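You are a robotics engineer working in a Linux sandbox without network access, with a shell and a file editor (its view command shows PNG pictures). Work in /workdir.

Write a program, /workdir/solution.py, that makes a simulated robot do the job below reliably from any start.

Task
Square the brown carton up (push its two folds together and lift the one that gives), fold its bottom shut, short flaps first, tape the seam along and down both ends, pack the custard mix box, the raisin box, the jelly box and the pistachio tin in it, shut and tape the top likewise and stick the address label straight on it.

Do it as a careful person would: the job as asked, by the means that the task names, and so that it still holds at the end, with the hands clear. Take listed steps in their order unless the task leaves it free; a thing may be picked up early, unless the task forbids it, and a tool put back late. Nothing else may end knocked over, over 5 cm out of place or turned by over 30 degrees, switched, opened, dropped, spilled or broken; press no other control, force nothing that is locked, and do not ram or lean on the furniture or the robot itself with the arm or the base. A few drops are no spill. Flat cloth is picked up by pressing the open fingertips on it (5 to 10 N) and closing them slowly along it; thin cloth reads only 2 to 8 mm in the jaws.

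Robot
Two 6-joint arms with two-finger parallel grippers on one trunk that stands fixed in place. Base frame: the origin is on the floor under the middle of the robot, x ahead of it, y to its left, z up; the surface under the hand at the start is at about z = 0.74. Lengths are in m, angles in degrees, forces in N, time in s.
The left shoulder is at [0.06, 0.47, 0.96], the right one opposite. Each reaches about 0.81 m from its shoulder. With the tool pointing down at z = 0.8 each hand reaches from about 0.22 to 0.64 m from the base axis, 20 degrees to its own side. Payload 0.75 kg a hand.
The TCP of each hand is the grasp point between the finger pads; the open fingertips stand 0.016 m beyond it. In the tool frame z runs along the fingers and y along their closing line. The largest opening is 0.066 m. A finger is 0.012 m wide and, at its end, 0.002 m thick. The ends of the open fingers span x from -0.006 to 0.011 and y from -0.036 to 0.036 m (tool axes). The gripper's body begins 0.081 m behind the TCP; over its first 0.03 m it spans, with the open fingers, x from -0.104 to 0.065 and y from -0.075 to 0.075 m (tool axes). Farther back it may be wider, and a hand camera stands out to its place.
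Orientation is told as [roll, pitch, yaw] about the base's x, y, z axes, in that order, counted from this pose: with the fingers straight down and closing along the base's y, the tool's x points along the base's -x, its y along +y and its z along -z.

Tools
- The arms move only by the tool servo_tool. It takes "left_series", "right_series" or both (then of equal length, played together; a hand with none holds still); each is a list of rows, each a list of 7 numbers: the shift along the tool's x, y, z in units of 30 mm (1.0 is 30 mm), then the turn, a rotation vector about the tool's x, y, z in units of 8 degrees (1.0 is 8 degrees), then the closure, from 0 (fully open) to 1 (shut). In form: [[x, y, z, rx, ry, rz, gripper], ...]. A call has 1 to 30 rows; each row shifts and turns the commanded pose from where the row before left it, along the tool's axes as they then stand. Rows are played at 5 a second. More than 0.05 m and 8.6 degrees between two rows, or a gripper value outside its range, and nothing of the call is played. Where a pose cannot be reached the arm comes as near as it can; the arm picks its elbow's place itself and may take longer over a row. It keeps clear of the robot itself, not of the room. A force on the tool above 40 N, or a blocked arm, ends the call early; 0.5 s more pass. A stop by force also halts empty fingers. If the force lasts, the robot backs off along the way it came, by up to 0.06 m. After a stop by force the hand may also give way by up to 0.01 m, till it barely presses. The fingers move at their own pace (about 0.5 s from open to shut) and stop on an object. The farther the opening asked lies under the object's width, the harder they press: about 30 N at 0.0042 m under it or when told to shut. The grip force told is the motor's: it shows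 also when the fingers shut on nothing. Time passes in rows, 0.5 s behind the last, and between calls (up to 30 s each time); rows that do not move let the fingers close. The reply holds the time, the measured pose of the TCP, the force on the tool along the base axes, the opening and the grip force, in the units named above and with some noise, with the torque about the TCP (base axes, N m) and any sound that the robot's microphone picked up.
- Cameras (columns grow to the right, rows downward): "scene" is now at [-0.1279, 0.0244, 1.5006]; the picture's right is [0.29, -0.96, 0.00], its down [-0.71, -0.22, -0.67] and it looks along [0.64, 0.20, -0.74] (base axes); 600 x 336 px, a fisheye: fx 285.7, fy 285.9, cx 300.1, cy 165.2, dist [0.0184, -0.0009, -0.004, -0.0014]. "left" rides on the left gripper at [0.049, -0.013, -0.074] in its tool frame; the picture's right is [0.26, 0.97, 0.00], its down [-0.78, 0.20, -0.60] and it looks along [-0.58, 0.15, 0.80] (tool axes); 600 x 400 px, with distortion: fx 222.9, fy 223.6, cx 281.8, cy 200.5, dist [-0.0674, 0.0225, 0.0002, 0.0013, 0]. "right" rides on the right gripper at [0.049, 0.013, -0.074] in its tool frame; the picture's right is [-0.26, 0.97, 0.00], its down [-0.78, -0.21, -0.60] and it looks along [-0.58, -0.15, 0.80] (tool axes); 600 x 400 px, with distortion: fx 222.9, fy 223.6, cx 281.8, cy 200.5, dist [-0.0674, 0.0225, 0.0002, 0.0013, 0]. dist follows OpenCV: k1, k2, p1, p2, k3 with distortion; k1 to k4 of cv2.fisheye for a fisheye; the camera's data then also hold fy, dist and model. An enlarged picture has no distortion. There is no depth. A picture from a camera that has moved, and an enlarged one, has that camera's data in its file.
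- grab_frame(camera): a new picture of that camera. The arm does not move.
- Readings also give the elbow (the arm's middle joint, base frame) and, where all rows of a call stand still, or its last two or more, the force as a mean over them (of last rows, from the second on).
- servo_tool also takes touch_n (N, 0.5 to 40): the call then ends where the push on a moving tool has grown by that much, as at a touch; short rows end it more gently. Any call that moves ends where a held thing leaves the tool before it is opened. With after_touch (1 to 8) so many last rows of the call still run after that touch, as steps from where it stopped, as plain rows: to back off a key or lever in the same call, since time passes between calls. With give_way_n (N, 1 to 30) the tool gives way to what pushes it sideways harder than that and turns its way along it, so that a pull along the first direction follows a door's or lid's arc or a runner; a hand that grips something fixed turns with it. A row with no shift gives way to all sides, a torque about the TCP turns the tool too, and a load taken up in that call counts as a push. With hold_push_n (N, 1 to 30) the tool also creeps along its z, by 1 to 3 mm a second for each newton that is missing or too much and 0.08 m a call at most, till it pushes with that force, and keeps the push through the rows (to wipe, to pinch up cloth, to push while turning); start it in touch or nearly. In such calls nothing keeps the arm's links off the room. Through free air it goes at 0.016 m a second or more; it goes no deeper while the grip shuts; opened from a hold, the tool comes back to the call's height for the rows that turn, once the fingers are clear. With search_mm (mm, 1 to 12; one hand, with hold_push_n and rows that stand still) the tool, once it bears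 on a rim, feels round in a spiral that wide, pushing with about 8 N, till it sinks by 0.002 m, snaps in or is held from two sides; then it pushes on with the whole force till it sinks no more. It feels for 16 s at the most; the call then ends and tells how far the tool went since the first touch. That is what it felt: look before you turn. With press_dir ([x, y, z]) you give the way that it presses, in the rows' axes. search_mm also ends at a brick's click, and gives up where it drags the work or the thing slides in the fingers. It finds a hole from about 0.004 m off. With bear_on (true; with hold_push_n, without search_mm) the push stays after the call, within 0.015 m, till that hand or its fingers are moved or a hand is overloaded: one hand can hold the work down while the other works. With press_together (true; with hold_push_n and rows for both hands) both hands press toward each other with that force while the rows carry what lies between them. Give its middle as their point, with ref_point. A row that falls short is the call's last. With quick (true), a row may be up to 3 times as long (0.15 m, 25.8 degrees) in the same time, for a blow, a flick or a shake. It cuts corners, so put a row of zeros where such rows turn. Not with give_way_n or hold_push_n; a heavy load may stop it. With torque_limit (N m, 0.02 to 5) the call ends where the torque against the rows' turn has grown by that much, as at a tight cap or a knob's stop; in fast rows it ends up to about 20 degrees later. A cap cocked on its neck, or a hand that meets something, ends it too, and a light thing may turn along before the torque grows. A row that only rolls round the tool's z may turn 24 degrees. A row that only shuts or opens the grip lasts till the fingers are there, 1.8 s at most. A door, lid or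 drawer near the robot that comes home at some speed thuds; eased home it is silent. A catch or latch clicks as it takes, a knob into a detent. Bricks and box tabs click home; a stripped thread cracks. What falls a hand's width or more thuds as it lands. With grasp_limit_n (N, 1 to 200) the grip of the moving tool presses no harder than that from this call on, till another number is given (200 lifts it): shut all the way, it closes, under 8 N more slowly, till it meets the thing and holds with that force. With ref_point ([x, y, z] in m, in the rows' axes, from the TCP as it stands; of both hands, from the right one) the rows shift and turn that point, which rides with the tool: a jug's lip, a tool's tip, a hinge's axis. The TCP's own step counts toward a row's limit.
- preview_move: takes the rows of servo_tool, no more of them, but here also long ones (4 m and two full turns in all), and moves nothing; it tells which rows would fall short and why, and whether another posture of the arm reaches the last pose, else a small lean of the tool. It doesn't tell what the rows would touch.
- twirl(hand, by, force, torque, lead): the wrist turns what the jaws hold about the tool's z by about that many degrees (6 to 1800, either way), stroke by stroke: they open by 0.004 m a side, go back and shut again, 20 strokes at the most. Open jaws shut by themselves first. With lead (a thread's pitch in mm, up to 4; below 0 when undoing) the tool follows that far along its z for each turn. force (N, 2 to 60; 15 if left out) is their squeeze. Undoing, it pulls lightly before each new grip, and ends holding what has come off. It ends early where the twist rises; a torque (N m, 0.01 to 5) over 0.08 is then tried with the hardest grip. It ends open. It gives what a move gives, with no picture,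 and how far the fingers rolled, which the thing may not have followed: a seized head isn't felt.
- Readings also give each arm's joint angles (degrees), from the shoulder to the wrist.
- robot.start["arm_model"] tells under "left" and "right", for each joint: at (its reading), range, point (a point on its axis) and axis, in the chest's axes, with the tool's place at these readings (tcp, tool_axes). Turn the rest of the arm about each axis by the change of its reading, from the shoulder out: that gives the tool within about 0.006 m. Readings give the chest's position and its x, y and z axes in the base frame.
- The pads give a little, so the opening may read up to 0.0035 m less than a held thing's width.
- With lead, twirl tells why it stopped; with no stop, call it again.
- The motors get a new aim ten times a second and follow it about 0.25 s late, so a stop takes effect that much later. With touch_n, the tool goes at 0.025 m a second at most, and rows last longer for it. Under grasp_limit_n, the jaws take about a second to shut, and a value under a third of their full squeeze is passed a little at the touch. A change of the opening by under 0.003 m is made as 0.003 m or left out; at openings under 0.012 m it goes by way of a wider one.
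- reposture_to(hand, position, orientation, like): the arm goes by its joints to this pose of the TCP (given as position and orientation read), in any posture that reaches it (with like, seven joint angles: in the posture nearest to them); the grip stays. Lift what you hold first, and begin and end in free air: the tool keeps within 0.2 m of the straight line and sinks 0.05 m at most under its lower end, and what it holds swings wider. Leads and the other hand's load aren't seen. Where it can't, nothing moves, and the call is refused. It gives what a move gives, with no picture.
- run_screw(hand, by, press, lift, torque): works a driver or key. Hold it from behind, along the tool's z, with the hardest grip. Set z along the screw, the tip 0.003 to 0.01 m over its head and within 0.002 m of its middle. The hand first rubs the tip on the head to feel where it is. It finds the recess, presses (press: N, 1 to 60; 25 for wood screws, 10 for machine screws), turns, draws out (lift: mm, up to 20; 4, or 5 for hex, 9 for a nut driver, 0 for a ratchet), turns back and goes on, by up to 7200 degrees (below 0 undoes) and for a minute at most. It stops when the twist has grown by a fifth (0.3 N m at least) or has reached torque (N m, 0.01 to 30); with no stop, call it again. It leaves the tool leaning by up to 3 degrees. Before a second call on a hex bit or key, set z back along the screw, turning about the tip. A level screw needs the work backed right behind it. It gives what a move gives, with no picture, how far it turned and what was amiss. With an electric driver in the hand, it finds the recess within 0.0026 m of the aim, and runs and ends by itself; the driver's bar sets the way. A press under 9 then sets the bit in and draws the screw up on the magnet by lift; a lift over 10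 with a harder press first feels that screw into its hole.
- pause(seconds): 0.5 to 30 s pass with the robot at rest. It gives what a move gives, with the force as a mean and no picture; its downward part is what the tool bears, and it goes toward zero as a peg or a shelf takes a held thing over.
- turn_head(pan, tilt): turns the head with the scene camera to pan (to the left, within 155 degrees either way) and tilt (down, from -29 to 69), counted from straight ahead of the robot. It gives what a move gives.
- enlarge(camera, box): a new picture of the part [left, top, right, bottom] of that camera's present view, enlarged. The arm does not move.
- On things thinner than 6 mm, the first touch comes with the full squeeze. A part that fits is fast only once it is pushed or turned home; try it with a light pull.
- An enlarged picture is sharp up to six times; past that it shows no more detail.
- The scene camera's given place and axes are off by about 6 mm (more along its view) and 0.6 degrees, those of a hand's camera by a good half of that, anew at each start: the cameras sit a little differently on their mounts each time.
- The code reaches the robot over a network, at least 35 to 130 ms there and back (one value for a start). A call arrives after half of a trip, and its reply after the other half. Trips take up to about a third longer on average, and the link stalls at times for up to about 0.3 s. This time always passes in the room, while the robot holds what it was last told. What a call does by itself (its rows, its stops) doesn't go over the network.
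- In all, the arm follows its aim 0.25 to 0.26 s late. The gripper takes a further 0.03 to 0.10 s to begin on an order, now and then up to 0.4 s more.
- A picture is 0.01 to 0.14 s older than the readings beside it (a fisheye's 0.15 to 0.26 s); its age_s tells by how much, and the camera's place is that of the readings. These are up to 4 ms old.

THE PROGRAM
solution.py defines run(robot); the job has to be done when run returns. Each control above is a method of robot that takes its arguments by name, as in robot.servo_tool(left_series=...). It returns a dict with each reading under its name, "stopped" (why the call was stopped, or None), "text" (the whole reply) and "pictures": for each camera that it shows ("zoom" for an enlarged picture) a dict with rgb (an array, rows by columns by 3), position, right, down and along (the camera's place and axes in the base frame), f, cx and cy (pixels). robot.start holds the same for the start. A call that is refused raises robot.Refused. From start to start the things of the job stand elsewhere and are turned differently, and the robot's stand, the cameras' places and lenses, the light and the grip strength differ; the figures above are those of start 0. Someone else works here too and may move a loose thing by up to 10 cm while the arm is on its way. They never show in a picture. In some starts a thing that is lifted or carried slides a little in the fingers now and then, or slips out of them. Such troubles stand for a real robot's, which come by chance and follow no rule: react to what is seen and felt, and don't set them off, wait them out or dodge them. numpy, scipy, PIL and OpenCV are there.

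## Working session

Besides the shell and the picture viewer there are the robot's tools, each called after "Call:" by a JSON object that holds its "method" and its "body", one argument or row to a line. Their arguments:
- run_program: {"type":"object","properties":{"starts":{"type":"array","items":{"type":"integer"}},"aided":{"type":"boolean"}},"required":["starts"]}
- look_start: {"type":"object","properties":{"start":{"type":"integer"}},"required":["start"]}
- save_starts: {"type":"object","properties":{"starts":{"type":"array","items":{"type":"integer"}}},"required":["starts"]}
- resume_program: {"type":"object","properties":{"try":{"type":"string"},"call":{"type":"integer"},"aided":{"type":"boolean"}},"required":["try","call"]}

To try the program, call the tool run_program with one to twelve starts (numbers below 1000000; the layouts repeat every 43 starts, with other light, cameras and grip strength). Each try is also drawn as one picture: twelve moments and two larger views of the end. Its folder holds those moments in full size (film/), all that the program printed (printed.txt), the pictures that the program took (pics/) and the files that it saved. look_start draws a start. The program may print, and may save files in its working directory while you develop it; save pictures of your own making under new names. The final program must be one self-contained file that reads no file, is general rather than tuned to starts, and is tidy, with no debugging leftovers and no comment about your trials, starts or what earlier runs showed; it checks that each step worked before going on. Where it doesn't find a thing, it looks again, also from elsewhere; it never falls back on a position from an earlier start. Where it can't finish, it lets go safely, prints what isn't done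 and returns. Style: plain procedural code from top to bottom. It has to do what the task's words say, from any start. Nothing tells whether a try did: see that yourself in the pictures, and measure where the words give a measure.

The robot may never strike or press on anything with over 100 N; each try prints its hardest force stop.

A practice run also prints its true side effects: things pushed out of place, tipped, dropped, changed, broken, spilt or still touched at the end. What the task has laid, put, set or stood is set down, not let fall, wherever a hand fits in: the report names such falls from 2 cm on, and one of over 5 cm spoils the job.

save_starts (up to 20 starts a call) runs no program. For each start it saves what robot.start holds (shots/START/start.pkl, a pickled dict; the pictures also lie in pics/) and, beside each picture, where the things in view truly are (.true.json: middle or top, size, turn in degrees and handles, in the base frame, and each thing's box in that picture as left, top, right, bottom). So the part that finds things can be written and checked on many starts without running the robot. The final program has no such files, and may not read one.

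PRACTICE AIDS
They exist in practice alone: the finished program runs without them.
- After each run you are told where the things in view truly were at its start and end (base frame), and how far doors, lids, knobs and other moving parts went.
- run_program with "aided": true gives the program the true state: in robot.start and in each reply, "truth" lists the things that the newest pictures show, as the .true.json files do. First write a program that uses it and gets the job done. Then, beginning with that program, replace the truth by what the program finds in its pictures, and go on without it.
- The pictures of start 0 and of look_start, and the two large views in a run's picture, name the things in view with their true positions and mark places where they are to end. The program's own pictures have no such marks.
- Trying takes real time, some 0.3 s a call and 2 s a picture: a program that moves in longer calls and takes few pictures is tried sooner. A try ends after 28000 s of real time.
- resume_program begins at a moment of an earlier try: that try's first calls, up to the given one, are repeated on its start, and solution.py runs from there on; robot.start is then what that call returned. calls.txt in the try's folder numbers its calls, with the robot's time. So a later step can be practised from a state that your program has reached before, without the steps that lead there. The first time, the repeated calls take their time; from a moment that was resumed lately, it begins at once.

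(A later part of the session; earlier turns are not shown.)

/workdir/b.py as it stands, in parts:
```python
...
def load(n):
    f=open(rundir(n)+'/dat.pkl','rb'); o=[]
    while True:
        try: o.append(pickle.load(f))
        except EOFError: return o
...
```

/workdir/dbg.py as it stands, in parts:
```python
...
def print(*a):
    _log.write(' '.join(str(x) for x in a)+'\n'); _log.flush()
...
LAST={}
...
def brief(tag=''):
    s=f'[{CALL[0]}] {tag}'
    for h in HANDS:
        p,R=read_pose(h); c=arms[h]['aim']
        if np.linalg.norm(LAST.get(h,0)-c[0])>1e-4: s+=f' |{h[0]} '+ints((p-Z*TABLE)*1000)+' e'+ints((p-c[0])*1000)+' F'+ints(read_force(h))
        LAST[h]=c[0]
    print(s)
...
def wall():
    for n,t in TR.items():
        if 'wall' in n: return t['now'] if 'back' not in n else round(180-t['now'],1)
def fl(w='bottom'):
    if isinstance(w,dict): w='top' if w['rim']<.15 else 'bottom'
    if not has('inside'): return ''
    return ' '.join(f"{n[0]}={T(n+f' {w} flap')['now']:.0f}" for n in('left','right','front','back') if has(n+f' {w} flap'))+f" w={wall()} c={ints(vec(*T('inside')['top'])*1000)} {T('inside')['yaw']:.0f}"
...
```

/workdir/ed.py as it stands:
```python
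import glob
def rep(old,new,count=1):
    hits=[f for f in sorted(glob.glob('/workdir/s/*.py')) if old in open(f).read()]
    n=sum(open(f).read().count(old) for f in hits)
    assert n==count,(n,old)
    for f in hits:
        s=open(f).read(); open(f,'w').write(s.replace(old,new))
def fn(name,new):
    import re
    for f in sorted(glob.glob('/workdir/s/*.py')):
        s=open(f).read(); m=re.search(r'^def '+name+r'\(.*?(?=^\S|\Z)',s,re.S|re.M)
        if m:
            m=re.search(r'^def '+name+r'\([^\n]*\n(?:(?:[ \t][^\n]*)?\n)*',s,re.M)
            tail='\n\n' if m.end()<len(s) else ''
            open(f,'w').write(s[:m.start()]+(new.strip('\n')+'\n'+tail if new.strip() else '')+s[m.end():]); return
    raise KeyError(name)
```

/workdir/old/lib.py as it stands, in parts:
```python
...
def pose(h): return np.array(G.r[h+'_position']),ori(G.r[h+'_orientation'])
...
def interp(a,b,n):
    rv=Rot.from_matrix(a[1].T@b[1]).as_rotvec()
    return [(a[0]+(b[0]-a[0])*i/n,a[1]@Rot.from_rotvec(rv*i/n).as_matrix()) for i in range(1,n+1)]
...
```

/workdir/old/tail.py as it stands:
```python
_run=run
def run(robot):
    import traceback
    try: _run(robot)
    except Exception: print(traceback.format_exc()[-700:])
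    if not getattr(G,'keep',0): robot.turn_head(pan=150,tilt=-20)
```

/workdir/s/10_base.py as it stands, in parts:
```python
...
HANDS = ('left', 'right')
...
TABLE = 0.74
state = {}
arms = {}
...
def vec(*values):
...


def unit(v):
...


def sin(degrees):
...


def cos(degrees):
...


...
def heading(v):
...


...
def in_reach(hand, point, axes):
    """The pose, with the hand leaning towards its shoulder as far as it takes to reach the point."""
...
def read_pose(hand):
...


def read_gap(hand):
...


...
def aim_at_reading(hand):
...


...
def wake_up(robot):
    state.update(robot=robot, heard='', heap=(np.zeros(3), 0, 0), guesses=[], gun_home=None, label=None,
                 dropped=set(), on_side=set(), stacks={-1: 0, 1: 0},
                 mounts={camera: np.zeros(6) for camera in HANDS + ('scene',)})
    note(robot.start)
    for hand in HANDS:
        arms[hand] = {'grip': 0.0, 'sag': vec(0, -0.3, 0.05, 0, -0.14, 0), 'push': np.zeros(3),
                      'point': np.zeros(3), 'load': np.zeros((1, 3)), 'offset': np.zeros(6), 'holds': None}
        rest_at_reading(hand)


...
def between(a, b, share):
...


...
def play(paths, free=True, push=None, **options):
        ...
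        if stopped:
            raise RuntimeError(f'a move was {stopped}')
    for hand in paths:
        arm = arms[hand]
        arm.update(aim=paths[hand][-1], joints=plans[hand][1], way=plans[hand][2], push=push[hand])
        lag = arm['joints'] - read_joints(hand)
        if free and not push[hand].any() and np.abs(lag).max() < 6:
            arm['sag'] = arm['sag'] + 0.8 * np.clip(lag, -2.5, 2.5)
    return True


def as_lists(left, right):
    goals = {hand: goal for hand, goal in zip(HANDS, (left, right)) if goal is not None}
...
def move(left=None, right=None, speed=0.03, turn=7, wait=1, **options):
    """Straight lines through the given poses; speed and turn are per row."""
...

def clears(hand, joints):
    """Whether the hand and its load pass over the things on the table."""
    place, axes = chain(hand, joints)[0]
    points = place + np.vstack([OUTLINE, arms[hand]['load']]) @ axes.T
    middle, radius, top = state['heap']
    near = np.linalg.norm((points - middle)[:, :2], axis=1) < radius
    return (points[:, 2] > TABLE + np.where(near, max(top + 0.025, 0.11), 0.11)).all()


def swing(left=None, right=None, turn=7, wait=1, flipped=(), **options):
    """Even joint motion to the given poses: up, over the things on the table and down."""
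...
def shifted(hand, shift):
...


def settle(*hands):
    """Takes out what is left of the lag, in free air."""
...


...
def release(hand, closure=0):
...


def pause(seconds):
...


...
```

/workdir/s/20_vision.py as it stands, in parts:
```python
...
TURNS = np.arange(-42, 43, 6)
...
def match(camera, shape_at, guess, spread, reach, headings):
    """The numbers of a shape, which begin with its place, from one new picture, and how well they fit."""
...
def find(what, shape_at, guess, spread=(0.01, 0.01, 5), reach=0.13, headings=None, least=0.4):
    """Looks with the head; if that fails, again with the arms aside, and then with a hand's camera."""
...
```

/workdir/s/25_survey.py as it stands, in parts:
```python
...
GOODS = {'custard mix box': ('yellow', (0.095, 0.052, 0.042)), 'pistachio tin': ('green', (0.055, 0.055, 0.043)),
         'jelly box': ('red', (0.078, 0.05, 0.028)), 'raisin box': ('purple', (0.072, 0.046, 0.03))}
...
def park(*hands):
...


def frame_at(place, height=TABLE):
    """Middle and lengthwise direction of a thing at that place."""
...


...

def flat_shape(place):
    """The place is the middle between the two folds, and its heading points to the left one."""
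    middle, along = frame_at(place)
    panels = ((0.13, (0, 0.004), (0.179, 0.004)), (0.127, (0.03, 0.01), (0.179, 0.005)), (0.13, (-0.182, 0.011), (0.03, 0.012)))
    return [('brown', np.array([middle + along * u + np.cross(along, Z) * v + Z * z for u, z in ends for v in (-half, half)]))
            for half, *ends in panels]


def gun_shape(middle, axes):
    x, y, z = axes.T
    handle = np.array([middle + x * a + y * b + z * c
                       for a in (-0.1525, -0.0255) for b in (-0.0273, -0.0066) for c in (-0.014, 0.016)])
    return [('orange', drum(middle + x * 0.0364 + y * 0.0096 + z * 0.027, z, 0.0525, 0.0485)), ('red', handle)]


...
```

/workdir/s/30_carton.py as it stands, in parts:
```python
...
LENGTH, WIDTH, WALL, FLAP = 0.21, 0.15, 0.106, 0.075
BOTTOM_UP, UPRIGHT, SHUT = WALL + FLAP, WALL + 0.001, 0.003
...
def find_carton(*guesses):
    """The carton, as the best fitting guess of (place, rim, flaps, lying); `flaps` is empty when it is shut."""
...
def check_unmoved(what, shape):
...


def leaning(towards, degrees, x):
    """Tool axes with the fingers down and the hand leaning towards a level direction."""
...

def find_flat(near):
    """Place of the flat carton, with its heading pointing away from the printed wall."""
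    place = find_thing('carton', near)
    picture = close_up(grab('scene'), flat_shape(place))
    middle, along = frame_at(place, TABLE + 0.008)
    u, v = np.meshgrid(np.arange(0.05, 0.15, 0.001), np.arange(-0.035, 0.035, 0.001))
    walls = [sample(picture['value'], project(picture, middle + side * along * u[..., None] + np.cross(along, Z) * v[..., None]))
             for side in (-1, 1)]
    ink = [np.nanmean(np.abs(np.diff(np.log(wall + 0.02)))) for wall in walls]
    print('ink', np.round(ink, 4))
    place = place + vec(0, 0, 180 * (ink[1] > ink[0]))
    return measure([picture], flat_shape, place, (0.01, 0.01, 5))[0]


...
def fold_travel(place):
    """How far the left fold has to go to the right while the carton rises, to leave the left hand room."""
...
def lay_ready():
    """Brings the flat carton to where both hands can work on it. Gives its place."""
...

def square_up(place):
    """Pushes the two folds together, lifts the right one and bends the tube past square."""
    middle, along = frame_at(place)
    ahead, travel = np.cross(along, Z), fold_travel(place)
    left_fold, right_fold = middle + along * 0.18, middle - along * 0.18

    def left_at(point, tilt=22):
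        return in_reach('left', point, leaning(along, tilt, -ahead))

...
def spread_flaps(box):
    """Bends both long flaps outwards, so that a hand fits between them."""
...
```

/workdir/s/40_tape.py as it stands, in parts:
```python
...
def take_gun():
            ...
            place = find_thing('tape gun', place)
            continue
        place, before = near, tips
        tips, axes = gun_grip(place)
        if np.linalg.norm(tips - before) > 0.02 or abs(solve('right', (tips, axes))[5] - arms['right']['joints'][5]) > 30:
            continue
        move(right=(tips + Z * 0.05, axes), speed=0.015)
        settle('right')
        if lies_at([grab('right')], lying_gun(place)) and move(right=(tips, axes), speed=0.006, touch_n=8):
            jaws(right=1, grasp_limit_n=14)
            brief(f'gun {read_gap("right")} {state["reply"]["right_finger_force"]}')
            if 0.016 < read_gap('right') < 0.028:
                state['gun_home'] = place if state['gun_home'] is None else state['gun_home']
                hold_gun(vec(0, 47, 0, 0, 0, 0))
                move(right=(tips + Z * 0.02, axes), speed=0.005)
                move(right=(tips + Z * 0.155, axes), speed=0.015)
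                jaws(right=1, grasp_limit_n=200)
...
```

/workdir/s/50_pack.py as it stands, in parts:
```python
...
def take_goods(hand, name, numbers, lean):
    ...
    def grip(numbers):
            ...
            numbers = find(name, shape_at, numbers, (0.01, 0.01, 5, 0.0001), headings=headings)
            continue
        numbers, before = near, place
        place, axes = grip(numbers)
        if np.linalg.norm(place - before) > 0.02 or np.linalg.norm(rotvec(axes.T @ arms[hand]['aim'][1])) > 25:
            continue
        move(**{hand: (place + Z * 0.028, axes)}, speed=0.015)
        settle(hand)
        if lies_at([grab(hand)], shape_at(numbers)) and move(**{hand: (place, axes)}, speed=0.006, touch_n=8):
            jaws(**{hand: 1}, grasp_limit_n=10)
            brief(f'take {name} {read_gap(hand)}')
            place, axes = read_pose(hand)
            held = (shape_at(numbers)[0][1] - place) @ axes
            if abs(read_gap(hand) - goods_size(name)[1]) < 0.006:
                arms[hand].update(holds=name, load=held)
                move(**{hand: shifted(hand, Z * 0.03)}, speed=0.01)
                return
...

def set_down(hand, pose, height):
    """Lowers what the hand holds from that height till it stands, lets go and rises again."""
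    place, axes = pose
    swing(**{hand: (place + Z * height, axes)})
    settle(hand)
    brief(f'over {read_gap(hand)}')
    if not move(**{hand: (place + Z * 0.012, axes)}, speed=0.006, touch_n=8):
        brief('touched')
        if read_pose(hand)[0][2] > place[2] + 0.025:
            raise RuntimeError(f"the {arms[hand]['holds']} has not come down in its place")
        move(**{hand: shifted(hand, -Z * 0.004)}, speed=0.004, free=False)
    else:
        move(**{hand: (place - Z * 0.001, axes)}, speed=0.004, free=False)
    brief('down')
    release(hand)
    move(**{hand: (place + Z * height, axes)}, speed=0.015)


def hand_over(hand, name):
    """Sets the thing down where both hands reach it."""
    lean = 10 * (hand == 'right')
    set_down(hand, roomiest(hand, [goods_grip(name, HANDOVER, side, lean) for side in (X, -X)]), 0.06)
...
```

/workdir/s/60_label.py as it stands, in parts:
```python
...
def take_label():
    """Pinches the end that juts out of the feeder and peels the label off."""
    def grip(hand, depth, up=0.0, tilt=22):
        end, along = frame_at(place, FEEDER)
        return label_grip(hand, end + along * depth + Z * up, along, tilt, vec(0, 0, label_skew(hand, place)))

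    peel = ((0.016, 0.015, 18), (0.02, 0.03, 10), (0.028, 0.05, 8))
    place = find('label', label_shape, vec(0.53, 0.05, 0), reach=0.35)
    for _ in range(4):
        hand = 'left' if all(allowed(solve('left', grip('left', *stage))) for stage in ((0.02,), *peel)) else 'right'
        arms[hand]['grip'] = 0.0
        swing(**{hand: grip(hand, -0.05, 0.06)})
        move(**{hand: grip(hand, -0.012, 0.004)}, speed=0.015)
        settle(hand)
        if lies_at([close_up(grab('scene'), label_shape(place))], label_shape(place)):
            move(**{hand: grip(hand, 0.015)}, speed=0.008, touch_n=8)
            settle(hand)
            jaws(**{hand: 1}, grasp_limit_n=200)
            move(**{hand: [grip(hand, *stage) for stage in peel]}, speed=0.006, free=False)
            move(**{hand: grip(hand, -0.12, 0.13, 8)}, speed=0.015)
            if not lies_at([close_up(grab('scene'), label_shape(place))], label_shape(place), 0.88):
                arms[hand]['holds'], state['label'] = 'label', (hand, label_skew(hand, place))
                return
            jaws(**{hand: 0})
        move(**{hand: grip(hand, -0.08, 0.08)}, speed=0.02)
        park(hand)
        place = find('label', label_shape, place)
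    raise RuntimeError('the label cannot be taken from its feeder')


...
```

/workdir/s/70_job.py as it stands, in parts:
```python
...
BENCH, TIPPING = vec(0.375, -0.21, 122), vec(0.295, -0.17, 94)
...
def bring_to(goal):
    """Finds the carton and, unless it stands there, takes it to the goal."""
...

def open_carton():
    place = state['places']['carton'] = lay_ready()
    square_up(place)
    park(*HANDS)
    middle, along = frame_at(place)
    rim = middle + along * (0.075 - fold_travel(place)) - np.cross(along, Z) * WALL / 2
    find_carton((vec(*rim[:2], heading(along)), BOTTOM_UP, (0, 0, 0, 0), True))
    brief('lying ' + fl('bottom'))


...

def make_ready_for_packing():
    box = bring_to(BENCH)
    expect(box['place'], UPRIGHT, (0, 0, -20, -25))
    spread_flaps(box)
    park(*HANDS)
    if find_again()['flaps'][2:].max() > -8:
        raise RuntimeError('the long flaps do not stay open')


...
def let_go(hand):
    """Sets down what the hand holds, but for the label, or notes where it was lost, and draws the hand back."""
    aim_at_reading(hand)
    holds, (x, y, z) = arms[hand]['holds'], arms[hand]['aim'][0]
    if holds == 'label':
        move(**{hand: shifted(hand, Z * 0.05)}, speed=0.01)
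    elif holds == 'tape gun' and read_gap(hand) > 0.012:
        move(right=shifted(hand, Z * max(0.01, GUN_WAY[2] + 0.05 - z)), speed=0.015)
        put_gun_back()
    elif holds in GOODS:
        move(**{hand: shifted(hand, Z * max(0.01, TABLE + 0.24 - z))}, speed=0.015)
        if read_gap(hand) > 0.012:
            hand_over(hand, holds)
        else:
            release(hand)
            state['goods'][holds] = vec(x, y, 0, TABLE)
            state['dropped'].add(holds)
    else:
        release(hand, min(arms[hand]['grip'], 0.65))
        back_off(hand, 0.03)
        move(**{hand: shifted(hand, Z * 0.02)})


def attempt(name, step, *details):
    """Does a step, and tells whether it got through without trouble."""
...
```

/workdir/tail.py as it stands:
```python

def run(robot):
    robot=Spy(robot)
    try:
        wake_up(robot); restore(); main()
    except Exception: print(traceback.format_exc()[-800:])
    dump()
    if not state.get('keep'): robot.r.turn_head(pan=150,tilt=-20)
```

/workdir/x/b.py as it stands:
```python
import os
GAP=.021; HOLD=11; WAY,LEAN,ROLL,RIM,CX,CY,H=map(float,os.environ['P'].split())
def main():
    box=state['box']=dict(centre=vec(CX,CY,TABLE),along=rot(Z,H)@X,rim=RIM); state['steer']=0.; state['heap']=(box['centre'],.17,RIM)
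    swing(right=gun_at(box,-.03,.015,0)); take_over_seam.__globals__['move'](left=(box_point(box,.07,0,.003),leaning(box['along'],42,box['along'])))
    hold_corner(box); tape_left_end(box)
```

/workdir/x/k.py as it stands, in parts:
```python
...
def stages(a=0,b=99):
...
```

```bash
cd /workdir && python3 - <<'E'
import b,numpy as np
np.set_printoptions(precision=1,suppress=True)
for r in ['088_start14']+['089_start%d'%s for s in (3,6,7,8,10,11,12,13,14,18)]:
    d=b.load(r); last=None; out=[]
    for x in d:
        g=x[4].get('gun')
        if g is not None and g[1]!=47 and (last is None or (g!=last).any()): out.append(str(g*[1,1,1,1000,1000,1000])); last=g
    print(r,*out)
E
ls runs/089_start14 | head -30; ls runs/089_start14/pics | sed -n 1,200p | tr '\n' ' ' | cut -c1-1500
```

```text
088_start14 [ 0.4 46.2 -0.4  0.2  1.4  3.3]
089_start3 [ 1.1 46.5 -0.   5.8  0.4  3. ] [ 0.3 46.1  0.1  6.1  0.4  2.2]
089_start6 [ 0.1 46.2 -0.5  3.7  0.   2.7] [ 0.2 46.  -0.7  3.   0.5  1.9]
089_start7 [ 0.3 46.  -0.5  6.6  0.4  3.2]
089_start8 [ 0.2 47.8  0.1 10.2  0.9  5.1] [ 0.9 48.4 -0.1  3.   0.5  6.2]
089_start10 [ 0.6 47.9  0.3  8.4 -0.4  2.4]
089_start11 [ 1.  46.3  0.4  4.6  0.1  4. ] [ 0.9 47.2  0.4  6.2  0.5  5.4]
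089_start12 [ 0.3 47.   0.2  5.1 -0.1 -0.2] [ 0.7 46.1  0.1  3.  -0.1 -1.7]
089_start13 [ 0.3 49.6 -0.2 -0.9 -0.3  6.1] [ 0.6 47.4  0.   0.1 -0.5  2. ]
089_start14 [ 0.9 44.  -0.4  3.3  1.5 -0.5] [ 0.9 44.  -0.5  3.8  1.3 -0.4] [ 0.1 43.4 -1.9  3.4  0.   0.1] [ 0.4 42.9 -1.8  1.7  0.1 -1.1]
089_start18 [ 0.  47.1  0.3  9.7  0.3 -0.3] [ 0.3 46.5  0.3  6.1  0.1 -0.9]
calls.txt
dat.pkl
film
film.png
log.txt
pics
printed.txt
seen_01.jpg
seen_02.jpg
seen_03.jpg
seen_04.jpg
seen_05.jpg
seen_06.jpg
seen_07.jpg
seen_08.jpg
seen_09.jpg
seen_10.jpg
seen_11.jpg
seen_12.jpg
seen_13.jpg
seen_14.jpg
seen_15.jpg
seen_16.jpg
seen_17.jpg
seen_18.jpg
seen_19.jpg
seen_20.jpg
seen_21.jpg
seen_22.jpg
seen_23.jpg
000_left.json 000_left.png 000_right.json 000_right.png 000_scene.json 000_scene.png 004_scene.json 004_scene.png 005_zoom.json 005_zoom.png 006_scene.json 006_scene.png 007_zoom.json 007_zoom.png 008_scene.json 008_scene.png 009_zoom.json 009_zoom.png 010_scene.json 010_scene.png 011_zoom.json 011_zoom.png 012_scene.json 012_scene.png 013_zoom.json 013_zoom.png 014_scene.json 014_scene.png 015_zoom.json 015_zoom.png 018_left.json 018_left.png 020_left.json 020_left.png 024_left.json 024_left.png 027_left.json 027_left.png 029_left.json 029_left.png 032_left.json 032_left.png 034_left.json 034_left.png 039_right.json 039_right.png 042_right.json 042_right.png 047_right.json 047_right.png 050_right.json 050_right.png 053_right.json 053_right.png 056_right.json 056_right.png 059_right.json 059_right.png 062_scene.json 062_scene.png 063_zoom.json 063_zoom.png 064_zoom.json 064_zoom.png 065_zoom.json 065_zoom.png 066_scene.json 066_scene.png 067_zoom.json 067_zoom.png 068_scene.json 068_scene.png 069_zoom.json 069_zoom.png 074_scene.json 074_scene.png 075_zoom.json 075_zoom.png 087_scene.json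 087_scene.png 088_zoom.json 088_zoom.png 089_scene.json 089_scene.png 090_zoom.json 090_zoom.png 096_scene.json 096_scene.png 097_zoom.json 097_zoom.png 104_scene.json 104_scene.png 105_zoom.json 105_zoom.png 106_scene.json 106_scene.png 107_zoom.json 107_zoom.png 112_scene.json 112_scene.png 113_zoom.json 113_zoom.png 125_scene.json 125_scene.png 126_zoom.json 126_zoom.png 127_scene.json 12
```

```bash
cd /workdir && for s in 8 10 13 18; do echo "== $s"; grep -B6 -A0 -m1 'do not stay open' runs/089_start$s/log.txt | cut -c1-125 | tail -4; done; echo; grep -B5 -A8 'not tipped' runs/089_start18/log.txt | cut -c1-150;  for s in 3 6 11 12; do grep -B1 '== 5' runs/089_start$s/log.txt | head -1| cut -c1-120;  grep -B2 '== 5' runs/089_start$s/log.txt | head -1| cut -c1-70; done; awk '/== 10/{f=1} f' runs/089_start8/log.txt | cut -c1-200; grep SHORT runs/089_*/log.txt | cut -c1-250
```

```text
== 8
[334] seen 31 scene 370,-218 [123.5   0.1 -12.6  -1.6 -26.6   2.8] 0.88 207
[336] seen 32 scene 370,-218 [123.5   0.3  -0.4  -1.5 -27.1 -26.3] 0.88 217
[338] seen 33 scene 370,-218 [123.5   0.2 -12.6  -1.6 -26.7   3.1] 0.84 197
TROUBLE [338] stand the carton open: the long flaps do not stay open make_ready_for_packing:1784<attempt:1826
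== 10
[318] seen 31 scene 368,-228 [118.3   0.5  -9.9  -0.9 -21.2   4.3] 0.88 198
[320] seen 32 scene 368,-228 [118.3   0.5  -9.8  -1.  -21.5 -27.2] 0.88 216
[322] seen 33 scene 368,-228 [118.3   0.5  -9.9  -0.9 -21.2   4.3] 0.88 197
TROUBLE [322] stand the carton open: the long flaps do not stay open make_ready_for_packing:1784<attempt:1826
== 13
[312] seen 31 scene 369,-221 [117.9   0.5  -8.7  -0.7 -20.7   2. ] 0.92 177
[314] seen 32 scene 369,-222 [117.9   1.1  -8.1  -0.2 -20.9 -28.6] 0.91 187
[316] seen 33 scene 369,-221 [117.9   0.5  -8.7  -0.7 -20.7   2.1] 0.91 178
TROUBLE [316] stand the carton open: the long flaps do not stay open make_ready_for_packing:1784<attempt:1826
== 18
[369] seen 39 scene 375,-226 [122.5   0.2 -10.8  -1.1 -19.    2.4] 0.90 213
[371] seen 40 scene 375,-227 [122.4   0.4   0.   -1.  -19.5 -29.6] 0.85 206
[373] seen 41 scene 375,-226 [122.6   0.2 -10.8  -1.  -18.9   2.2] 0.89 210
TROUBLE [373] stand the carton open: the long flaps do not stay open make_ready_for_packing:1784<attempt:1826

[251] stands l=90 r=90 f=90 b=90 w=89.7 c=293,-167,916 -83 |l 326,498,264 e-4,-2,4 F3,1,1 |r 300,-642,248 e0,-2,-12 F-2,3,-2
  lies [-0.   0.3] 0.79 93
[273] seen 24 scene 369,-158 [100.5  -1. ] 0.83 167
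[275] seen 25 scene 372,-166 [100.4  -5.7  -3.4   3.2  -7.5   0.4] 0.67 144
[277] seen 26 scene 369,-158 [100.5  -1. ] 0.82 166
TROUBLE [277] turn the carton over: the carton has not tipped over turn_over:1774<attempt:1826
[290] seen 27 scene 369,-158 [100.5  -1. ] 0.82 166
[292] seen 28 scene 369,-158 [100.5  -1. ] 0.82 165
  lies [0.  0.1] 0.86 166
[298] l=90 r=90 f=90 b=90 w=89.7 c=351,-157,917 -79 |l 394,-64,140 e4,4,-6 F8,-2,-2 |r 312,-255,149 e2,0,3 F2,-1,-1
[299] l=90 r=90 f=90 b=90 w=89.7 c=332,-160,917 -81 |l 378,-68,140 e3,3,-6 F7,-2,-2 |r 291,-257,149 e2,0,3 F2,0,0
[300] l=90 r=90 f=90 b=90 w=89.7 c=314,-162,917 -83 |l 363,-71,141 e4,4,-5 F4,2,-4 |r 270,-257,149 e1,1,3 F2,0,-1
[301] l=90 r=90 f=90 b=90 w=89.7 c=296,-165,918 -84 |l 348,-77,140 e5,3,-6 F10,-4,-1 |r 250,-260,150 e2,0,4 F2,-1,-2
[306] seen 29 scene 292,-169 [96.2 -0.9] 0.83 131
[329] seen 33 scene 375,-209 [120.7   0.7  -7.6  -1.3 -14.1 -27.7] 0.90 232
[327] seen 32 scene 375,-209 [120.8   0.7  -7.6  -1.3 -14.2 -27.6] 0.8
[305] seen 32 scene 371,-222 [119.9   0.4  -7.2  -1.  -21.1 -29.2] 0.90 225
[303] seen 31 scene 371,-222 [119.9   0.4  -7.2  -0.9 -21.1 -29.2] 0.9
[317] seen 33 scene 375,-218 [124.8  -0.2   0.   -0.8 -20.6 -28.3] 0.91 232
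[315] seen 32 scene 376,-218 [124.8  -0.2   0.   -0.8 -20.6 -28.3] 0.9
[322] seen 33 scene 367,-219 [123.7   0.6   0.   -1.  -28.8 -27.7] 0.91 227
[320] seen 32 scene 367,-219 [123.7   0.6   0.   -1.  -28.8 -27.6] 0.9
== 10 take the label [647] t=1242.0
[649] seen 59 scene 363,-229 [127.2  -1.7] 0.77 145
  lies [0.  0.3] 0.68 98
[655] l=90 r=90 f=90 b=90 w=90.0 c=366,-227,748 -53 |l 357,-123,72 e-1,0,0 F-5,9,3 |r 373,-329,71 e0,-3,-1 F-4,-7,2
[656] l=90 r=90 f=90 b=90 w=90.0 c=366,-227,748 -53 |l 361,-118,72 e-2,-1,0 F-5,8,2 |r 374,-325,71 e0,-3,-1 F-4,-8,3
[657] l=90 r=90 f=90 b=90 w=90.0 c=366,-227,748 -53 |l 367,-114,72 e-2,-1,0 F-4,9,2 |r 375,-320,71 e0,-4,-1 F-3,-6,5
[658] l=90 r=90 f=90 b=90 w=90.0 c=366,-227,748 -53 |l 372,-109,72 e-3,-1,0 F-6,11,3 |r 375,-316,71 e0,-4,-1 F-4,-6,1
[663] seen 60 scene 371,-210 [125.1  -1.7] 0.76 143
[665] seen 61 scene 372,-212 [125.4  -0.5] 0.78 146
[667] seen 62 scene 372,-212 [125.5  -0.3] 0.80 149
[667] stands l=90 r=90 f=90 b=90 w=90.0 c=366,-227,748 -53 |l 333,497,265 e3,-3,5 F4,1,1 |r 298,-639,260 e-2,1,0 F0,0,-2
[669] seen 63 scene 592,191 [14.5] 0.97 73
  lies [1.3 0.3] 1.0 62
  lies [ 1.1 -4.3] 0.67 14
== 11 stick the label on [680] t=1281.2
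[682] seen 64 scene 372,-212 [125.4  -0.1] 0.80 129
[686] seen 65 scene 321,-196 [-54.8  24.5  28.6] 0.98 60
slip [0.0008 0.0016 0.2751]
[711] seen 66 scene 370,-209 [125.3  -1.7] 0.78 146
[713] seen 67 scene 315,-185 [-54.6] 1.00 81
LAB uvz=7,-15,110 yaw=-1 tilt=0 z=[0.85, 0.85] c=366,-227
== END [713] t=1332.3
runs/089_start8/log.txt:SHORT 548 [('left hand out of reach, approached as far as the arm can', "row 5 (row 5: the arm would meet the robot's body; short by 0.005 m and 0.0 degrees)")]
```

```bash
cd /workdir && cp -r s old/s_089 && cat > /tmp/e1.py <<'E'
from ed import *
rep('''def clears(hand, joints):''','''def approach(hand, pose):
    """Goes there gently, and tells whether it got through untouched. Joints that turn round feel like a touch at first."""
    start = arms[hand]['aim']
    move(**{hand: between(start, pose, min(0.5, 0.01 / np.linalg.norm(pose[0] - start[0])))}, speed=0.006, wait=0)
    return move(**{hand: pose}, speed=0.006, touch_n=9)


def clears(hand, joints):''')
rep("move(right=(tips, axes), speed=0.006, touch_n=8)","approach('right', (tips, axes))")
rep("move(**{hand: (place, axes)}, speed=0.006, touch_n=8)","approach(hand, (place, axes))")
rep("move(**{hand: grip(hand, 0.015)}, speed=0.008, touch_n=8)","approach(hand, grip(hand, 0.015))")
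fn('set_down','''
def set_down(hand, pose, height):
    """Lowers what the hand holds from that height till it stands, lets go and rises again."""
    place, axes = pose
    swing(**{hand: (place + Z * height, axes)})
    settle(hand)
    brief(f'over {read_gap(hand)}')
    for _ in range(2):
        if approach(hand, (place + Z * 0.012, axes)):
            move(**{hand: (place - Z * 0.001, axes)}, speed=0.004, free=False)
            break
        brief('touched')
        if read_pose(hand)[0][2] < place[2] + 0.025:
            move(**{hand: shifted(hand, -Z * 0.008)}, speed=0.004, free=False)
            break
    else:
        raise RuntimeError(f"the {arms[hand]['holds']} has not come down in its place")
    brief('down')
    release(hand)
    move(**{hand: (place + Z * height, axes)}, speed=0.015)
''')
rep("move(**{hand: shifted(hand, Z * max(0.01, TABLE + 0.24 - z))}, speed=0.015)",
    "move(**{hand: in_reach(hand, vec(x, y, max(z + 0.01, TABLE + (0.24 if y < -0.08 else 0.1))), arms[hand]['aim'][1])}, speed=0.015)")
fn('recover','''
def put_down_here(hand):
    """Lowers what the hand still holds till it meets something, and lets go of it."""
    aim_at_reading(hand)
    approach(hand, (vec(*arms[hand]['aim'][0][:2], TABLE + 0.015), arms[hand]['aim'][1]))
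    place, holds = read_pose(hand)[0], arms[hand]['holds']
    release(hand)
    if holds in GOODS:
        state['goods'][holds] = vec(*place[:2], 0, TABLE)
        state['dropped'].add(holds)
    move(**{hand: shifted(hand, Z * 0.06)}, speed=0.015)


def recover():
    """Frees both hands and moves them aside; tells whether that worked."""
    for hand in HANDS[::-1]:
        if not any(attempt(f'draw the {hand} hand back', let_go, hand) for _ in range(3)) and arms[hand]['holds']:
            attempt(f'empty the {hand} hand', put_down_here, hand)
    if any(arms[hand]['holds'] not in (None, 'label') for hand in HANDS):
        return False
    if any(attempt('move the arms aside', park, *HANDS) for _ in range(2)):
        for hand in HANDS:
            attempt(f'steady the {hand} arm', reposture, hand, arms[hand]['joints'])
    return True
''')
rep('''            return True
        recover()
    return False''','''            return True
        if not recover():
            break
    return False''')
fn('make_ready_for_packing','''
def make_ready_for_packing():
    box = bring_to(BENCH)
    spread_flaps(box)
    park(*HANDS)
    if find_carton((box['place'], UPRIGHT, (-5, 0, -20, -27), False))['flaps'][2:].max() > -8:
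        raise RuntimeError('the long flaps do not stay open')
''')
fn('flat_shape','''
def flat_shape(place):
    """The place is the middle between the two folds of the flat carton, and its heading points to the left one.

    A fourth number tells by what angle the tube has risen.
    """
    middle, along = frame_at(place)
    angle = place[3] if len(place) > 3 else 2
    back, up = 0.15 * cos(angle), 0.15 * sin(angle)
    panels = [(0.13, (-0.03, 0.004), (0.179, 0.004)), (0.127, (0.18 - back, 0.005 + up), (0.179, 0.005)),
              (0.13, (-0.032 - back, 0.006 + up), (0.18 - back, 0.007 + up)), (0.127, (-0.03, 0.002), (-0.032 - back, 0.002 + up))]
    return [('brown', np.array([middle + along * u + np.cross(along, Z) * v + Z * z for u, z in ends for v in (-half, half)]))
            for half, *ends in panels[:3 + (angle > 8)]]
''')
fn('square_up','''
def at_folds(place, angle, force=0.0, share=0.0, left_tilt=22, right_tilt=35, level=0.009, out=0.0, up=0.0):
    """The hands at the folds of the tube that has risen by that angle; the right fold lies between the parted fingers."""
    middle, along = frame_at(place)
    ahead = np.cross(along, Z)
    foot = middle + along * (0.18 - fold_travel(place) * share)
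    rise = (Z * sin(angle) - along * cos(angle)) * np.interp(angle, (30, 55), (0, 0.008))
    fold = foot - along * (LENGTH + WIDTH * cos(angle)) + Z * (np.interp(angle, (9, 45), (level, 0.006)) + WIDTH * sin(angle))
    parted = (along * cos(right_tilt) + Z * sin(right_tilt)) * 0.012
    return {'left': in_reach('left', foot + rise + along * (0.002 + out) + Z * (0.001 + up), leaning(along, left_tilt, -ahead)),
            'right': (fold + parted - along * out + Z * up, leaning(-along, right_tilt, -ahead)),
            'push': {'left': -along * force - Z * (2 + 0.2 * force) * (angle < 25 and force > 0), 'right': unit(foot - fold) * force}}


def squeeze(place, angle, *details, **more):
    """Pushes the folds together, and gives how far apart the hands are then."""
    move(**at_folds(place, angle, *details, **more), speed=0.008 if angle else 0.004, free=False)
    span = np.linalg.norm(read_pose('left')[0] - read_pose('right')[0])
    LAST.clear(); brief(f'sq {angle} {details[0]} w={wall()} span={span*1000:.0f} g={read_gap("right")*1000:.0f}')
    return span


def lift_fold(place):
    """Pushes the folds of the flat carton together and lifts the right one, harder and at other heights till it gives."""
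    along = frame_at(place)[1]
    for level, force in ((0.009, 14), (0.009, 20), (0.011, 20), (0.007, 22)):
        move(**at_folds(place, 0, level=level, out=0.011), speed=0.008, free=False)
        squeeze(place, 0, 3, level=level)
        flat = squeeze(place, 0, force, level=level)
        if min(flat, squeeze(place, 9, force, level=level)) < 0.345:
            raise RuntimeError('a fingertip has slipped off its fold')
        squeeze(place, 20, force - 3, level=level)
        if squeeze(place, 30, min(force - 5, 12), 0, 22, 40, level) < flat - 0.007:
            return
        move(shifted('left', along * 0.012), shifted('right', -along * 0.03), speed=0.008, free=False)
    raise RuntimeError('the fold does not give')


def square_up(place):
    """Raises the tube between the two hands and bends it past square, so that it stays."""
    middle, along = frame_at(place)
    ahead, corner = np.cross(along, Z), middle + along * (0.18 - fold_travel(place) - LENGTH) + Z * 0.004
    risen = place[3] if len(place) > 3 else 0

    def lean_on(angle, force):
        tips = corner + WIDTH * (Z * sin(angle) - along * cos(angle)) + (along * cos(15) + Z * sin(15)) * 0.012
        move(right=(tips, leaning(-along, 15, -ahead)), speed=0.01, push={'right': unit(along * 0.2 - Z) * force}, free=False)
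        brief(f'lean {angle} w={wall()}')

    arms['left']['grip'], arms['right']['grip'] = 1.0, 0.7
    swing(**at_folds(place, risen, out=0.011, up=0.15))
    move(**at_folds(place, risen, out=0.011, up=0.018))
    check_unmoved('carton', flat_shape(place))
    if risen:
        move(**at_folds(place, risen - 3, out=0.011), speed=0.008, free=False)
        squeeze(place, risen - 3, 3, 0, 22, 40)
    else:
        lift_fold(place)
    for stage in ((30, 6, 0, 22, 40), (45, 6, 0.1, 22, 45), (54, 4, 0.45, 24, 48), (62, 4, 0.75, 30, 50), (75, 3, 0.95, 44, 50),
                  (90, 3, 1, 46, 40), (96, 3, 1, 46, 30)):
        if stage[0] > (risen or 30):
            squeeze(place, *stage)
    lean_on(98, 14)
    move(left=[shifted('left', along * 0.06 + Z * 0.08),
               in_reach('left', corner + along * 0.41 + Z * 0.25, leaning(along, 22, -ahead))], speed=0.02)
    for angle, force in ((110, 10), (122, 6), (134, 5)):
        lean_on(angle, force)
    pause(10)
    for angle in (120, 105, 97):
        lean_on(angle, 1)
    move(right=shifted('right', Z * 0.03), speed=0.008)
    move(right=shifted('right', Z * 0.1))
''')
fn('open_carton','''
def find_tube(near):
    """Place of the carton and the angle by which it has risen."""
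    spread, headings = (0.01, 0.01, 5, 10), near[2] + TURNS
    guess = max((match('scene', flat_shape, vec(*near[:3], angle), spread, 0.15, headings) for angle in range(2, 100, 18)),
                key=lambda found: found[1])[0]
    return find('carton', flat_shape, guess, spread, least=0.55)


def open_carton():
    place = find_tube(state['places']['carton']) if state['tried_folds'] else vec(0, 0, 0, 0)
    if place[3] < 8:
        place = lay_ready()
    state['places']['carton'], state['tried_folds'] = place[:3], True
    middle, along = frame_at(place)
    if len(place) == 3 or place[3] < 78:
        square_up(place)
        park(*HANDS)
        middle = middle - along * fold_travel(place)
    rim = middle + along * 0.075 - np.cross(along, Z) * WALL / 2
    if abs(find_carton((vec(*rim[:2], heading(along)), BOTTOM_UP, (0, 0, 0, 0), True))['shear']) > 14:
        raise RuntimeError('the carton has not stayed square')
    brief('lying ' + fl('bottom'))
''')
rep("gun_home=None, label=None,","gun_home=None, label=None, tried_folds=False,")
E
PYTHONPATH=. python3 /tmp/e1.py && cat > x/q.py <<'E'
def main():
    state['tried_folds']=False
    stages(1,2)
E
./b.py k,q 089_start4 64; grep -n 'lying\|seen' runs/089_start3/log.txt | sed -n 10,12p | cut -c1-150; grep -h lying runs/089_*/log.txt | cut -c1-80 | grep -o 'w=[0-9.]*' | tr '\n' ' '; sed -n 20,25p runs/089_start4/log.txt | cut -c1-100
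```

```text
resume 089_start4 64
48:[115] lying l=0 r=-0 f=0 b=0 w=91.4 c=329,-232,818 -89 |l 327,498,260 e-3,-2,0 F3,0,1 |r 300,-638,257 e0,2,-3 F4,-3,2
50:[117] seen 10 scene 329,-232 [90.6  1.3 -1.5 -3.7 -7.3 -4.3] 0.80 192
53:[130] seen 11 scene 418,-210 [ 48.3   0.8   1.9   0.7 -12.3  -3.6] 0.34 73
w=89.6 w=92.2 w=90.0 w=90.6 w=92.2 w=92.2 w=91.4 w=90.4 w=92.3 w=90.5 [62] carry 0.0 [0.423, -0.284, 0.752] -84.0 |l 389,-28,2 e0,-1,0 F-7,18,5 |r 433,-391,6 e3,-3,1 F-3,
[63] carry 1.0 [0.37, -0.313, 0.752] -89.0 |l 358,-55,2 e8,3,0 F2,2,1 |r 371,-420,6 e1,1,1 F5,-6,-3
[68] seen 8 scene 363,-235 [93.] 0.72 163
ink [0.0274 0.0068]
flat [ 0.363  -0.2348 92.9749] 0.02002042260629302 goal [ 0.36 -0.24 93.  ] 0.01921247341794874
  lies [0.1 0.2] 0.79 144
```

```bash
cd /workdir && cat > x/q.py <<'E'
def main():
    state.setdefault('tried_folds',False)
    state['places']['carton']=vec(.363,-.235,93)
    stages(1,2)
E
./b.py k,q 089_start4 66
```

```text
resume 089_start4 66
```

Call:
{"method": "resume_program", "body": {
  "try": "089_start4",
  "call": 66,
  "aided": true
}}

```text
start 4: the program ran to its end; ended at 212 s after 34 calls; force stops 0; side effects: none; picture: runs/090_start4/film.png
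truly, at the start (base frame, m): brown carton middle [0.403, -0.134, 0.742], turned -84.0 degrees; custard mix box middle [0.323, 0.081, 0.771], turned -92.0 degrees; brown carton inside top [0.356, -0.139, 0.818], turned -84.0 degrees; raisin box middle [0.432, 0.066, 0.765], turned -92.0 degrees; jelly box middle [0.443, 0.186, 0.764], turned -8.0 degrees; pistachio tin middle [0.334, 0.206, 0.771], turned -95.0 degrees; address label middle [0.628, 0.099, 0.815], turned -86.0 degrees; brown carton left bottom flap middle [0.313, -0.113, 0.748], turned to 0.0 degrees (shut 90.0, open 0.0); brown carton front bottom flap middle [0.312, -0.144, 0.742], turned to 0.0 degrees (shut 90.0, open 0.0); brown carton left wall middle [0.4, -0.104, 0.748], turned to 2.0 degrees (shut 90.0, open 0.0); brown carton left top flap middle [0.487, -0.095, 0.748], turned to 0.0 degrees (shut 90.0, open 0.0); brown carton front top flap middle [0.494, -0.125, 0.742], turned to 0.0 degrees (shut 90.0, open 0.0); brown carton back bottom flap middle [0.328, -0.293, 0.751], turned to 0.0 degrees (shut 90.0, open 0.0); brown carton back wall middle [0.419, -0.283, 0.751], turned to 178.0 degrees (shut 90.0, open 0.0); goods board middle [0.388, 0.131, 0.745], turned -95.0 degrees; brown carton back top flap middle [0.51, -0.274, 0.751], turned to 0.0 degrees (shut 90.0, open 0.0)
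truly, at the end (base frame, m): brown carton middle [0.366, -0.247, 0.742], turned -87.0 degrees; custard mix box middle [0.323, 0.081, 0.771], turned -92.0 degrees; raisin box middle [0.432, 0.066, 0.765], turned -92.0 degrees; jelly box middle [0.443, 0.186, 0.764], turned -8.0 degrees; pistachio tin middle [0.334, 0.206, 0.771], turned -95.0 degrees; address label middle [0.628, 0.099, 0.815], turned -86.0 degrees; brown carton right bottom flap middle [0.284, -0.357, 0.819], turned to -0.0 degrees (shut 90.0, open 0.0); brown carton right wall middle [0.371, -0.353, 0.819], turned to 90.9 degrees (shut 90.0, open 0.0); red tape gun middle [0.502, -0.519, 0.769], turned 32.0 degrees; brown carton right top flap middle [0.458, -0.349, 0.819], turned to -0.0 degrees (shut 90.0, open 0.0); brown carton back bottom flap middle [0.275, -0.249, 0.895], turned to 0.0 degrees (shut 90.0, open 0.0); brown carton back wall middle [0.366, -0.244, 0.895], turned to 89.1 degrees (shut 90.0, open 0.0); brown carton back top flap middle [0.457, -0.24, 0.895], turned to 0.0 degrees (shut 90.0, open 0.0)
truly, parts that move: brown carton left bottom flap turns from 90 (shut) to 0 (open) degrees: 0 at the start, 0 to 0 on the way, 0 at the end; brown carton front bottom flap turns from 90 (shut) to 0 (open) degrees: 0 at the start, 0 to 0 on the way, 0 at the end; brown carton left wall turns from 90 (shut) to 0 (open) degrees: 2 at the start, 2 to 134.1 on the way, 90.9 at the end; brown carton left top flap turns from 90 (shut) to 0 (open) degrees: 0 at the start, 0 to 0 on the way, 0 at the end; brown carton front top flap turns from 90 (shut) to 0 (open) degrees: 0 at the start, 0 to 0.5 on the way, 0.5 at the end; brown carton back bottom flap turns from 90 (shut) to 0 (open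) degrees: 0 at the start, 0 to 0 on the way, 0 at the end; brown carton back wall turns from 90 (shut) to 0 (open) degrees: 178 at the start, 45.9 to 178 on the way, 89.1 at the end; brown carton back top flap turns from 90 (shut) to 0 (open) degrees: 0 at the start, 0 to 0 on the way, 0 at the end
```

```bash
cd /workdir && cut -c1-140 $(ls -d runs/* | tail -1)/log.txt
```

```text
== 1 square the carton up [0] t=149.8
[2] seen 1 scene 363,-237 [92.9] 0.73 163
ink [0.0266 0.0066]
flat [ 0.363  -0.2373 92.9167] 0.020500330076849572 goal [ 0.36 -0.24 93.  ] 0.01921247341794874
  lies [0.  1.7] 0.8 148
[10] sq 0 3 w=2.0 span=353 g=20 |l 356,-52,1 e3,4,0 F-6,12,8 |r 371,-404,17 e-1,3,1 F2,-4,-3
[11] sq 0 14 w=2.2 span=350 g=23 |l 357,-54,2 e3,2,1 F-3,24,9 |r 371,-403,18 e-1,4,3 F3,-16,-4
[12] sq 9 14 w=11.2 span=350 g=23 |l 357,-54,1 e3,1,0 F-2,18,6 |r 370,-402,41 e-2,4,2 F4,-14,-2
[13] sq 20 11 w=22.0 span=347 g=22 |l 357,-55,1 e4,1,0 F-4,18,8 |r 368,-395,68 e-3,3,2 F4,-10,-2
[14] sq 30 9 w=32.2 span=342 g=21 |l 358,-56,2 e4,0,1 F-3,14,0 |r 371,-385,92 e0,3,2 F1,-8,0
[15] sq 45 6 w=48.6 span=328 g=21 |l 355,-67,4 e0,0,-1 F-4,10,-1 |r 370,-372,123 e0,1,2 F0,-4,0
[16] sq 54 4 w=58.4 span=316 g=20 |l 356,-98,5 e0,1,-2 F-6,12,1 |r 370,-384,139 e-1,2,2 F0,-1,-1
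[17] sq 62 4 w=65.8 span=305 g=20 |l 356,-123,6 e-1,0,-2 F-4,10,0 |r 369,-393,148 e-2,1,0 F0,-3,-1
[18] sq 75 3 w=76.2 span=287 g=20 |l 355,-139,4 e-3,0,-5 F3,-4,-5 |r 368,-379,160 e-3,1,0 F3,-3,-1
[19] sq 90 3 w=90.6 span=258 g=20 |l 355,-142,5 e-3,0,-4 F4,-4,-5 |r 367,-345,164 e-1,-1,0 F4,-2,-1
[20] sq 96 3 w=95.2 span=247 g=20 |l 357,-140,4 e-1,1,-5 F4,-5,-5 |r 369,-329,162 e1,-2,1 F1,-3,-2
[21] lean 98 w=97.3 |r 368,-323,156 e1,-2,0 F-6,-5,18
[23] lean 110 w=110.2 |l 347,58,252 e-1,1,-2 F2,-2,-3 |r 366,-287,148 e1,3,0 F-2,0,9
[24] lean 122 w=121.7 |r 365,-260,135 e1,2,1 F-2,-1,4
[25] lean 134 w=133.7 |r 364,-235,117 e1,2,2 F-2,0,4
[27] lean 120 w=119.2 |r 366,-267,139 e1,-1,2 F4,2,-1
[28] lean 105 w=104.1 |r 368,-304,154 e1,-2,2 F3,1,-1
[29] lean 97 w=96.1 |r 369,-325,157 e1,-2,1 F4,2,-1
[34] seen 2 scene 317,-248 [92.7  0.9 -1.7 -3.8 -5.5  3.1] 0.71 190
[34] lying l=0 r=-0 f=0 b=0 w=90.9 c=319,-249,818 -87 |l 330,501,259 e0,1,-1 F5,-1,1 |r 299,-638,255 e-1,2,-5 F3,-2,0
== END [34] t=211.8
```

```bash
cd /workdir && cat > /tmp/e2.py <<'E'
from ed import *
rep("level=level)) < 0.345","level=level)) < 0.342")
rep("level) < flat - 0.007","level) < flat - 0.003")
E
PYTHONPATH=. python3 /tmp/e2.py; cat > x/q.py <<'E'
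def main():
    state['tried_folds']=True
    stages(1,2)
E
./b.py k,q 089_start16 93
```

```text
resume 089_start16 93
```

Call:
{"method": "resume_program", "body": {
  "try": "089_start16",
  "call": 93,
  "aided": true
}}

```text
start 16: the program ran to its end; ended at 255 s after 41 calls; force stops 0; side effects: none; picture: runs/091_start16/film.png
truly, at the start (base frame, m): brown carton middle [0.391, -0.053, 0.742], turned -94.0 degrees; custard mix box middle [0.425, 0.294, 0.771], turned 86.0 degrees; brown carton inside top [0.344, -0.049, 0.818], turned -94.0 degrees; raisin box middle [0.317, 0.312, 0.765], turned 86.0 degrees; jelly box middle [0.302, 0.193, 0.764], turned 170.0 degrees; pistachio tin middle [0.41, 0.17, 0.771], turned 83.0 degrees; address label middle [0.621, 0.13, 0.815], turned -79.0 degrees; brown carton left bottom flap middle [0.306, -0.016, 0.748], turned to 0.0 degrees (shut 90.0, open 0.0); brown carton left wall middle [0.393, -0.023, 0.748], turned to 2.0 degrees (shut 90.0, open 0.0); brown carton front bottom flap middle [0.3, -0.046, 0.742], turned to 0.0 degrees (shut 90.0, open 0.0); brown carton back wall middle [0.38, -0.202, 0.751], turned to 178.0 degrees (shut 90.0, open 0.0); brown carton back bottom flap middle [0.289, -0.196, 0.751], turned to 0.0 degrees (shut 90.0, open 0.0); brown carton left top flap middle [0.48, -0.029, 0.748], turned to 0.0 degrees (shut 90.0, open 0.0); brown carton front top flap middle [0.482, -0.059, 0.742], turned to 0.0 degrees (shut 90.0, open 0.0); brown carton back top flap middle [0.471, -0.209, 0.751], turned to 0.0 degrees (shut 90.0, open 0.0); goods board middle [0.359, 0.247, 0.745], turned 83.0 degrees
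truly, at the end (base frame, m): brown carton middle [0.382, -0.137, 0.742], turned -95.0 degrees; custard mix box middle [0.425, 0.294, 0.771], turned 86.0 degrees; brown carton inside top [0.335, -0.133, 0.818], turned -95.0 degrees; raisin box middle [0.317, 0.312, 0.765], turned 86.0 degrees; jelly box middle [0.302, 0.193, 0.764], turned 170.0 degrees; pistachio tin middle [0.41, 0.175, 0.771], turned 83.0 degrees; address label middle [0.621, 0.13, 0.815], turned -79.0 degrees; red tape gun middle [0.453, -0.524, 0.769], turned 6.0 degrees; goods board middle [0.359, 0.247, 0.745], turned 83.0 degrees; brown carton right wall middle [0.373, -0.24, 0.819], turned to 92.3 degrees (shut 90.0, open 0.0)
truly, parts that move: brown carton left bottom flap turns from 90 (shut) to 0 (open) degrees: 0 at the start, -0.4 to 0.1 on the way, -0.4 at the end; brown carton left wall turns from 90 (shut) to 0 (open) degrees: 2 at the start, 2 to 135 on the way, 92.3 at the end; brown carton front bottom flap turns from 90 (shut) to 0 (open) degrees: 0 at the start, 0 to 1.1 on the way, 1.1 at the end; brown carton back wall turns from 90 (shut) to 0 (open) degrees: 178 at the start, 45 to 178 on the way, 87.7 at the end; brown carton back bottom flap turns from 90 (shut) to 0 (open) degrees: 0 at the start, 0 to 0.4 on the way, 0.4 at the end; brown carton left top flap turns from 90 (shut) to 0 (open) degrees: 0 at the start, -0.3 to 0.1 on the way, -0.3 at the end; brown carton front top flap turns from 90 (shut) to 0 (open) degrees: 0 at the start, 0 to 1 on the way, 1 at the end; brown carton back top flap turns from 90 (shut) to 0 (open) degrees: 0 at the start, 0 to 0.4 on the way, 0.4 at the end
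```

```bash
cd /workdir && cut -c1-140 $(ls -d runs/* | tail -1)/log.txt
```

```text
== 1 square the carton up [0] t=198.8
[2] seen 1 scene 394,-87 [84.6 20. ] 0.79 235
[4] seen 2 scene 394,-87 [84.7 19.9] 0.75 224
[6] seen 3 scene 394,-87 [84.6 20.1] 0.77 230
[8] seen 4 scene 393,-89 [84.4 22.3] 0.62 182
[10] seen 5 scene 370,-121 [129.   72.5] 0.20 42
[12] seen 6 scene 285,-130 [43.4 89. ] 0.06 14
[14] seen 7 scene 394,-87 [84.6 20. ] 0.76 226
  lies [ 0. -1.] 0.8 213
[20] sq 16.97248457909637 3 w=19.9 span=351 g=20 |l 414,97,2 e2,3,1 F-5,10,8 |r 378,-247,62 e-1,4,2 F0,-2,3
[21] sq 30 6 w=32.8 span=343 g=20 |l 413,94,1 e2,0,0 F-4,10,2 |r 378,-235,93 e-2,2,3 F0,-5,-1
[22] sq 45 6 w=50.1 span=328 g=20 |l 413,78,4 e3,0,0 F0,8,1 |r 380,-224,126 e-1,2,6 F-1,-5,2
[23] sq 54 4 w=59.3 span=316 g=20 |l 407,34,7 e1,0,0 F-3,9,2 |r 378,-252,140 e-1,1,4 F4,-2,1
[24] sq 62 4 w=67.7 span=304 g=20 |l 402,-4,7 e-1,-1,-1 F-3,8,1 |r 375,-271,151 e-2,2,3 F3,-2,2
[25] sq 75 3 w=79.0 span=284 g=20 |l 398,-29,7 e-2,-2,-2 F1,0,0 |r 376,-266,162 e-2,1,2 F1,-1,-2
[26] sq 90 3 w=92.5 span=256 g=20 |l 395,-32,6 e-4,-2,-3 F-1,2,0 |r 379,-232,165 e-2,0,1 F-1,-1,-2
[27] sq 96 3 w=96.8 span=245 g=20 |l 401,-28,6 e2,2,-3 F2,3,0 |r 382,-217,161 e0,-2,0 F-6,-6,3
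[28] lean 98 w=98.9 |r 383,-211,157 e1,-2,1 F-4,-6,17
[30] lean 110 w=111.2 |l 420,166,255 e1,0,1 F1,-1,-2 |r 387,-176,148 e1,3,0 F-2,0,9
[31] lean 122 w=122.9 |r 389,-148,135 e1,3,1 F0,1,4
[32] lean 134 w=135.0 |r 390,-126,115 e-1,0,0 F-5,-5,6
[34] lean 120 w=120.7 |r 389,-156,138 e1,-1,1 F5,4,0
[35] lean 105 w=105.9 |r 385,-192,154 e0,-1,2 F4,3,-1
[36] lean 97 w=98.0 |r 383,-212,158 e0,0,2 F4,3,-1
[41] seen 8 scene 343,-131 [84.8  2.5 -2.1 -1.6  0.  -3.2] 0.86 233
[41] lying l=-0 r=1 f=1 b=0 w=92.3 c=335,-133,818 -95 |l 329,500,260 e-1,0,0 F5,0,0 |r 299,-641,256 e-1,-1,-4 F3,-3,0
== END [41] t=254.6
```

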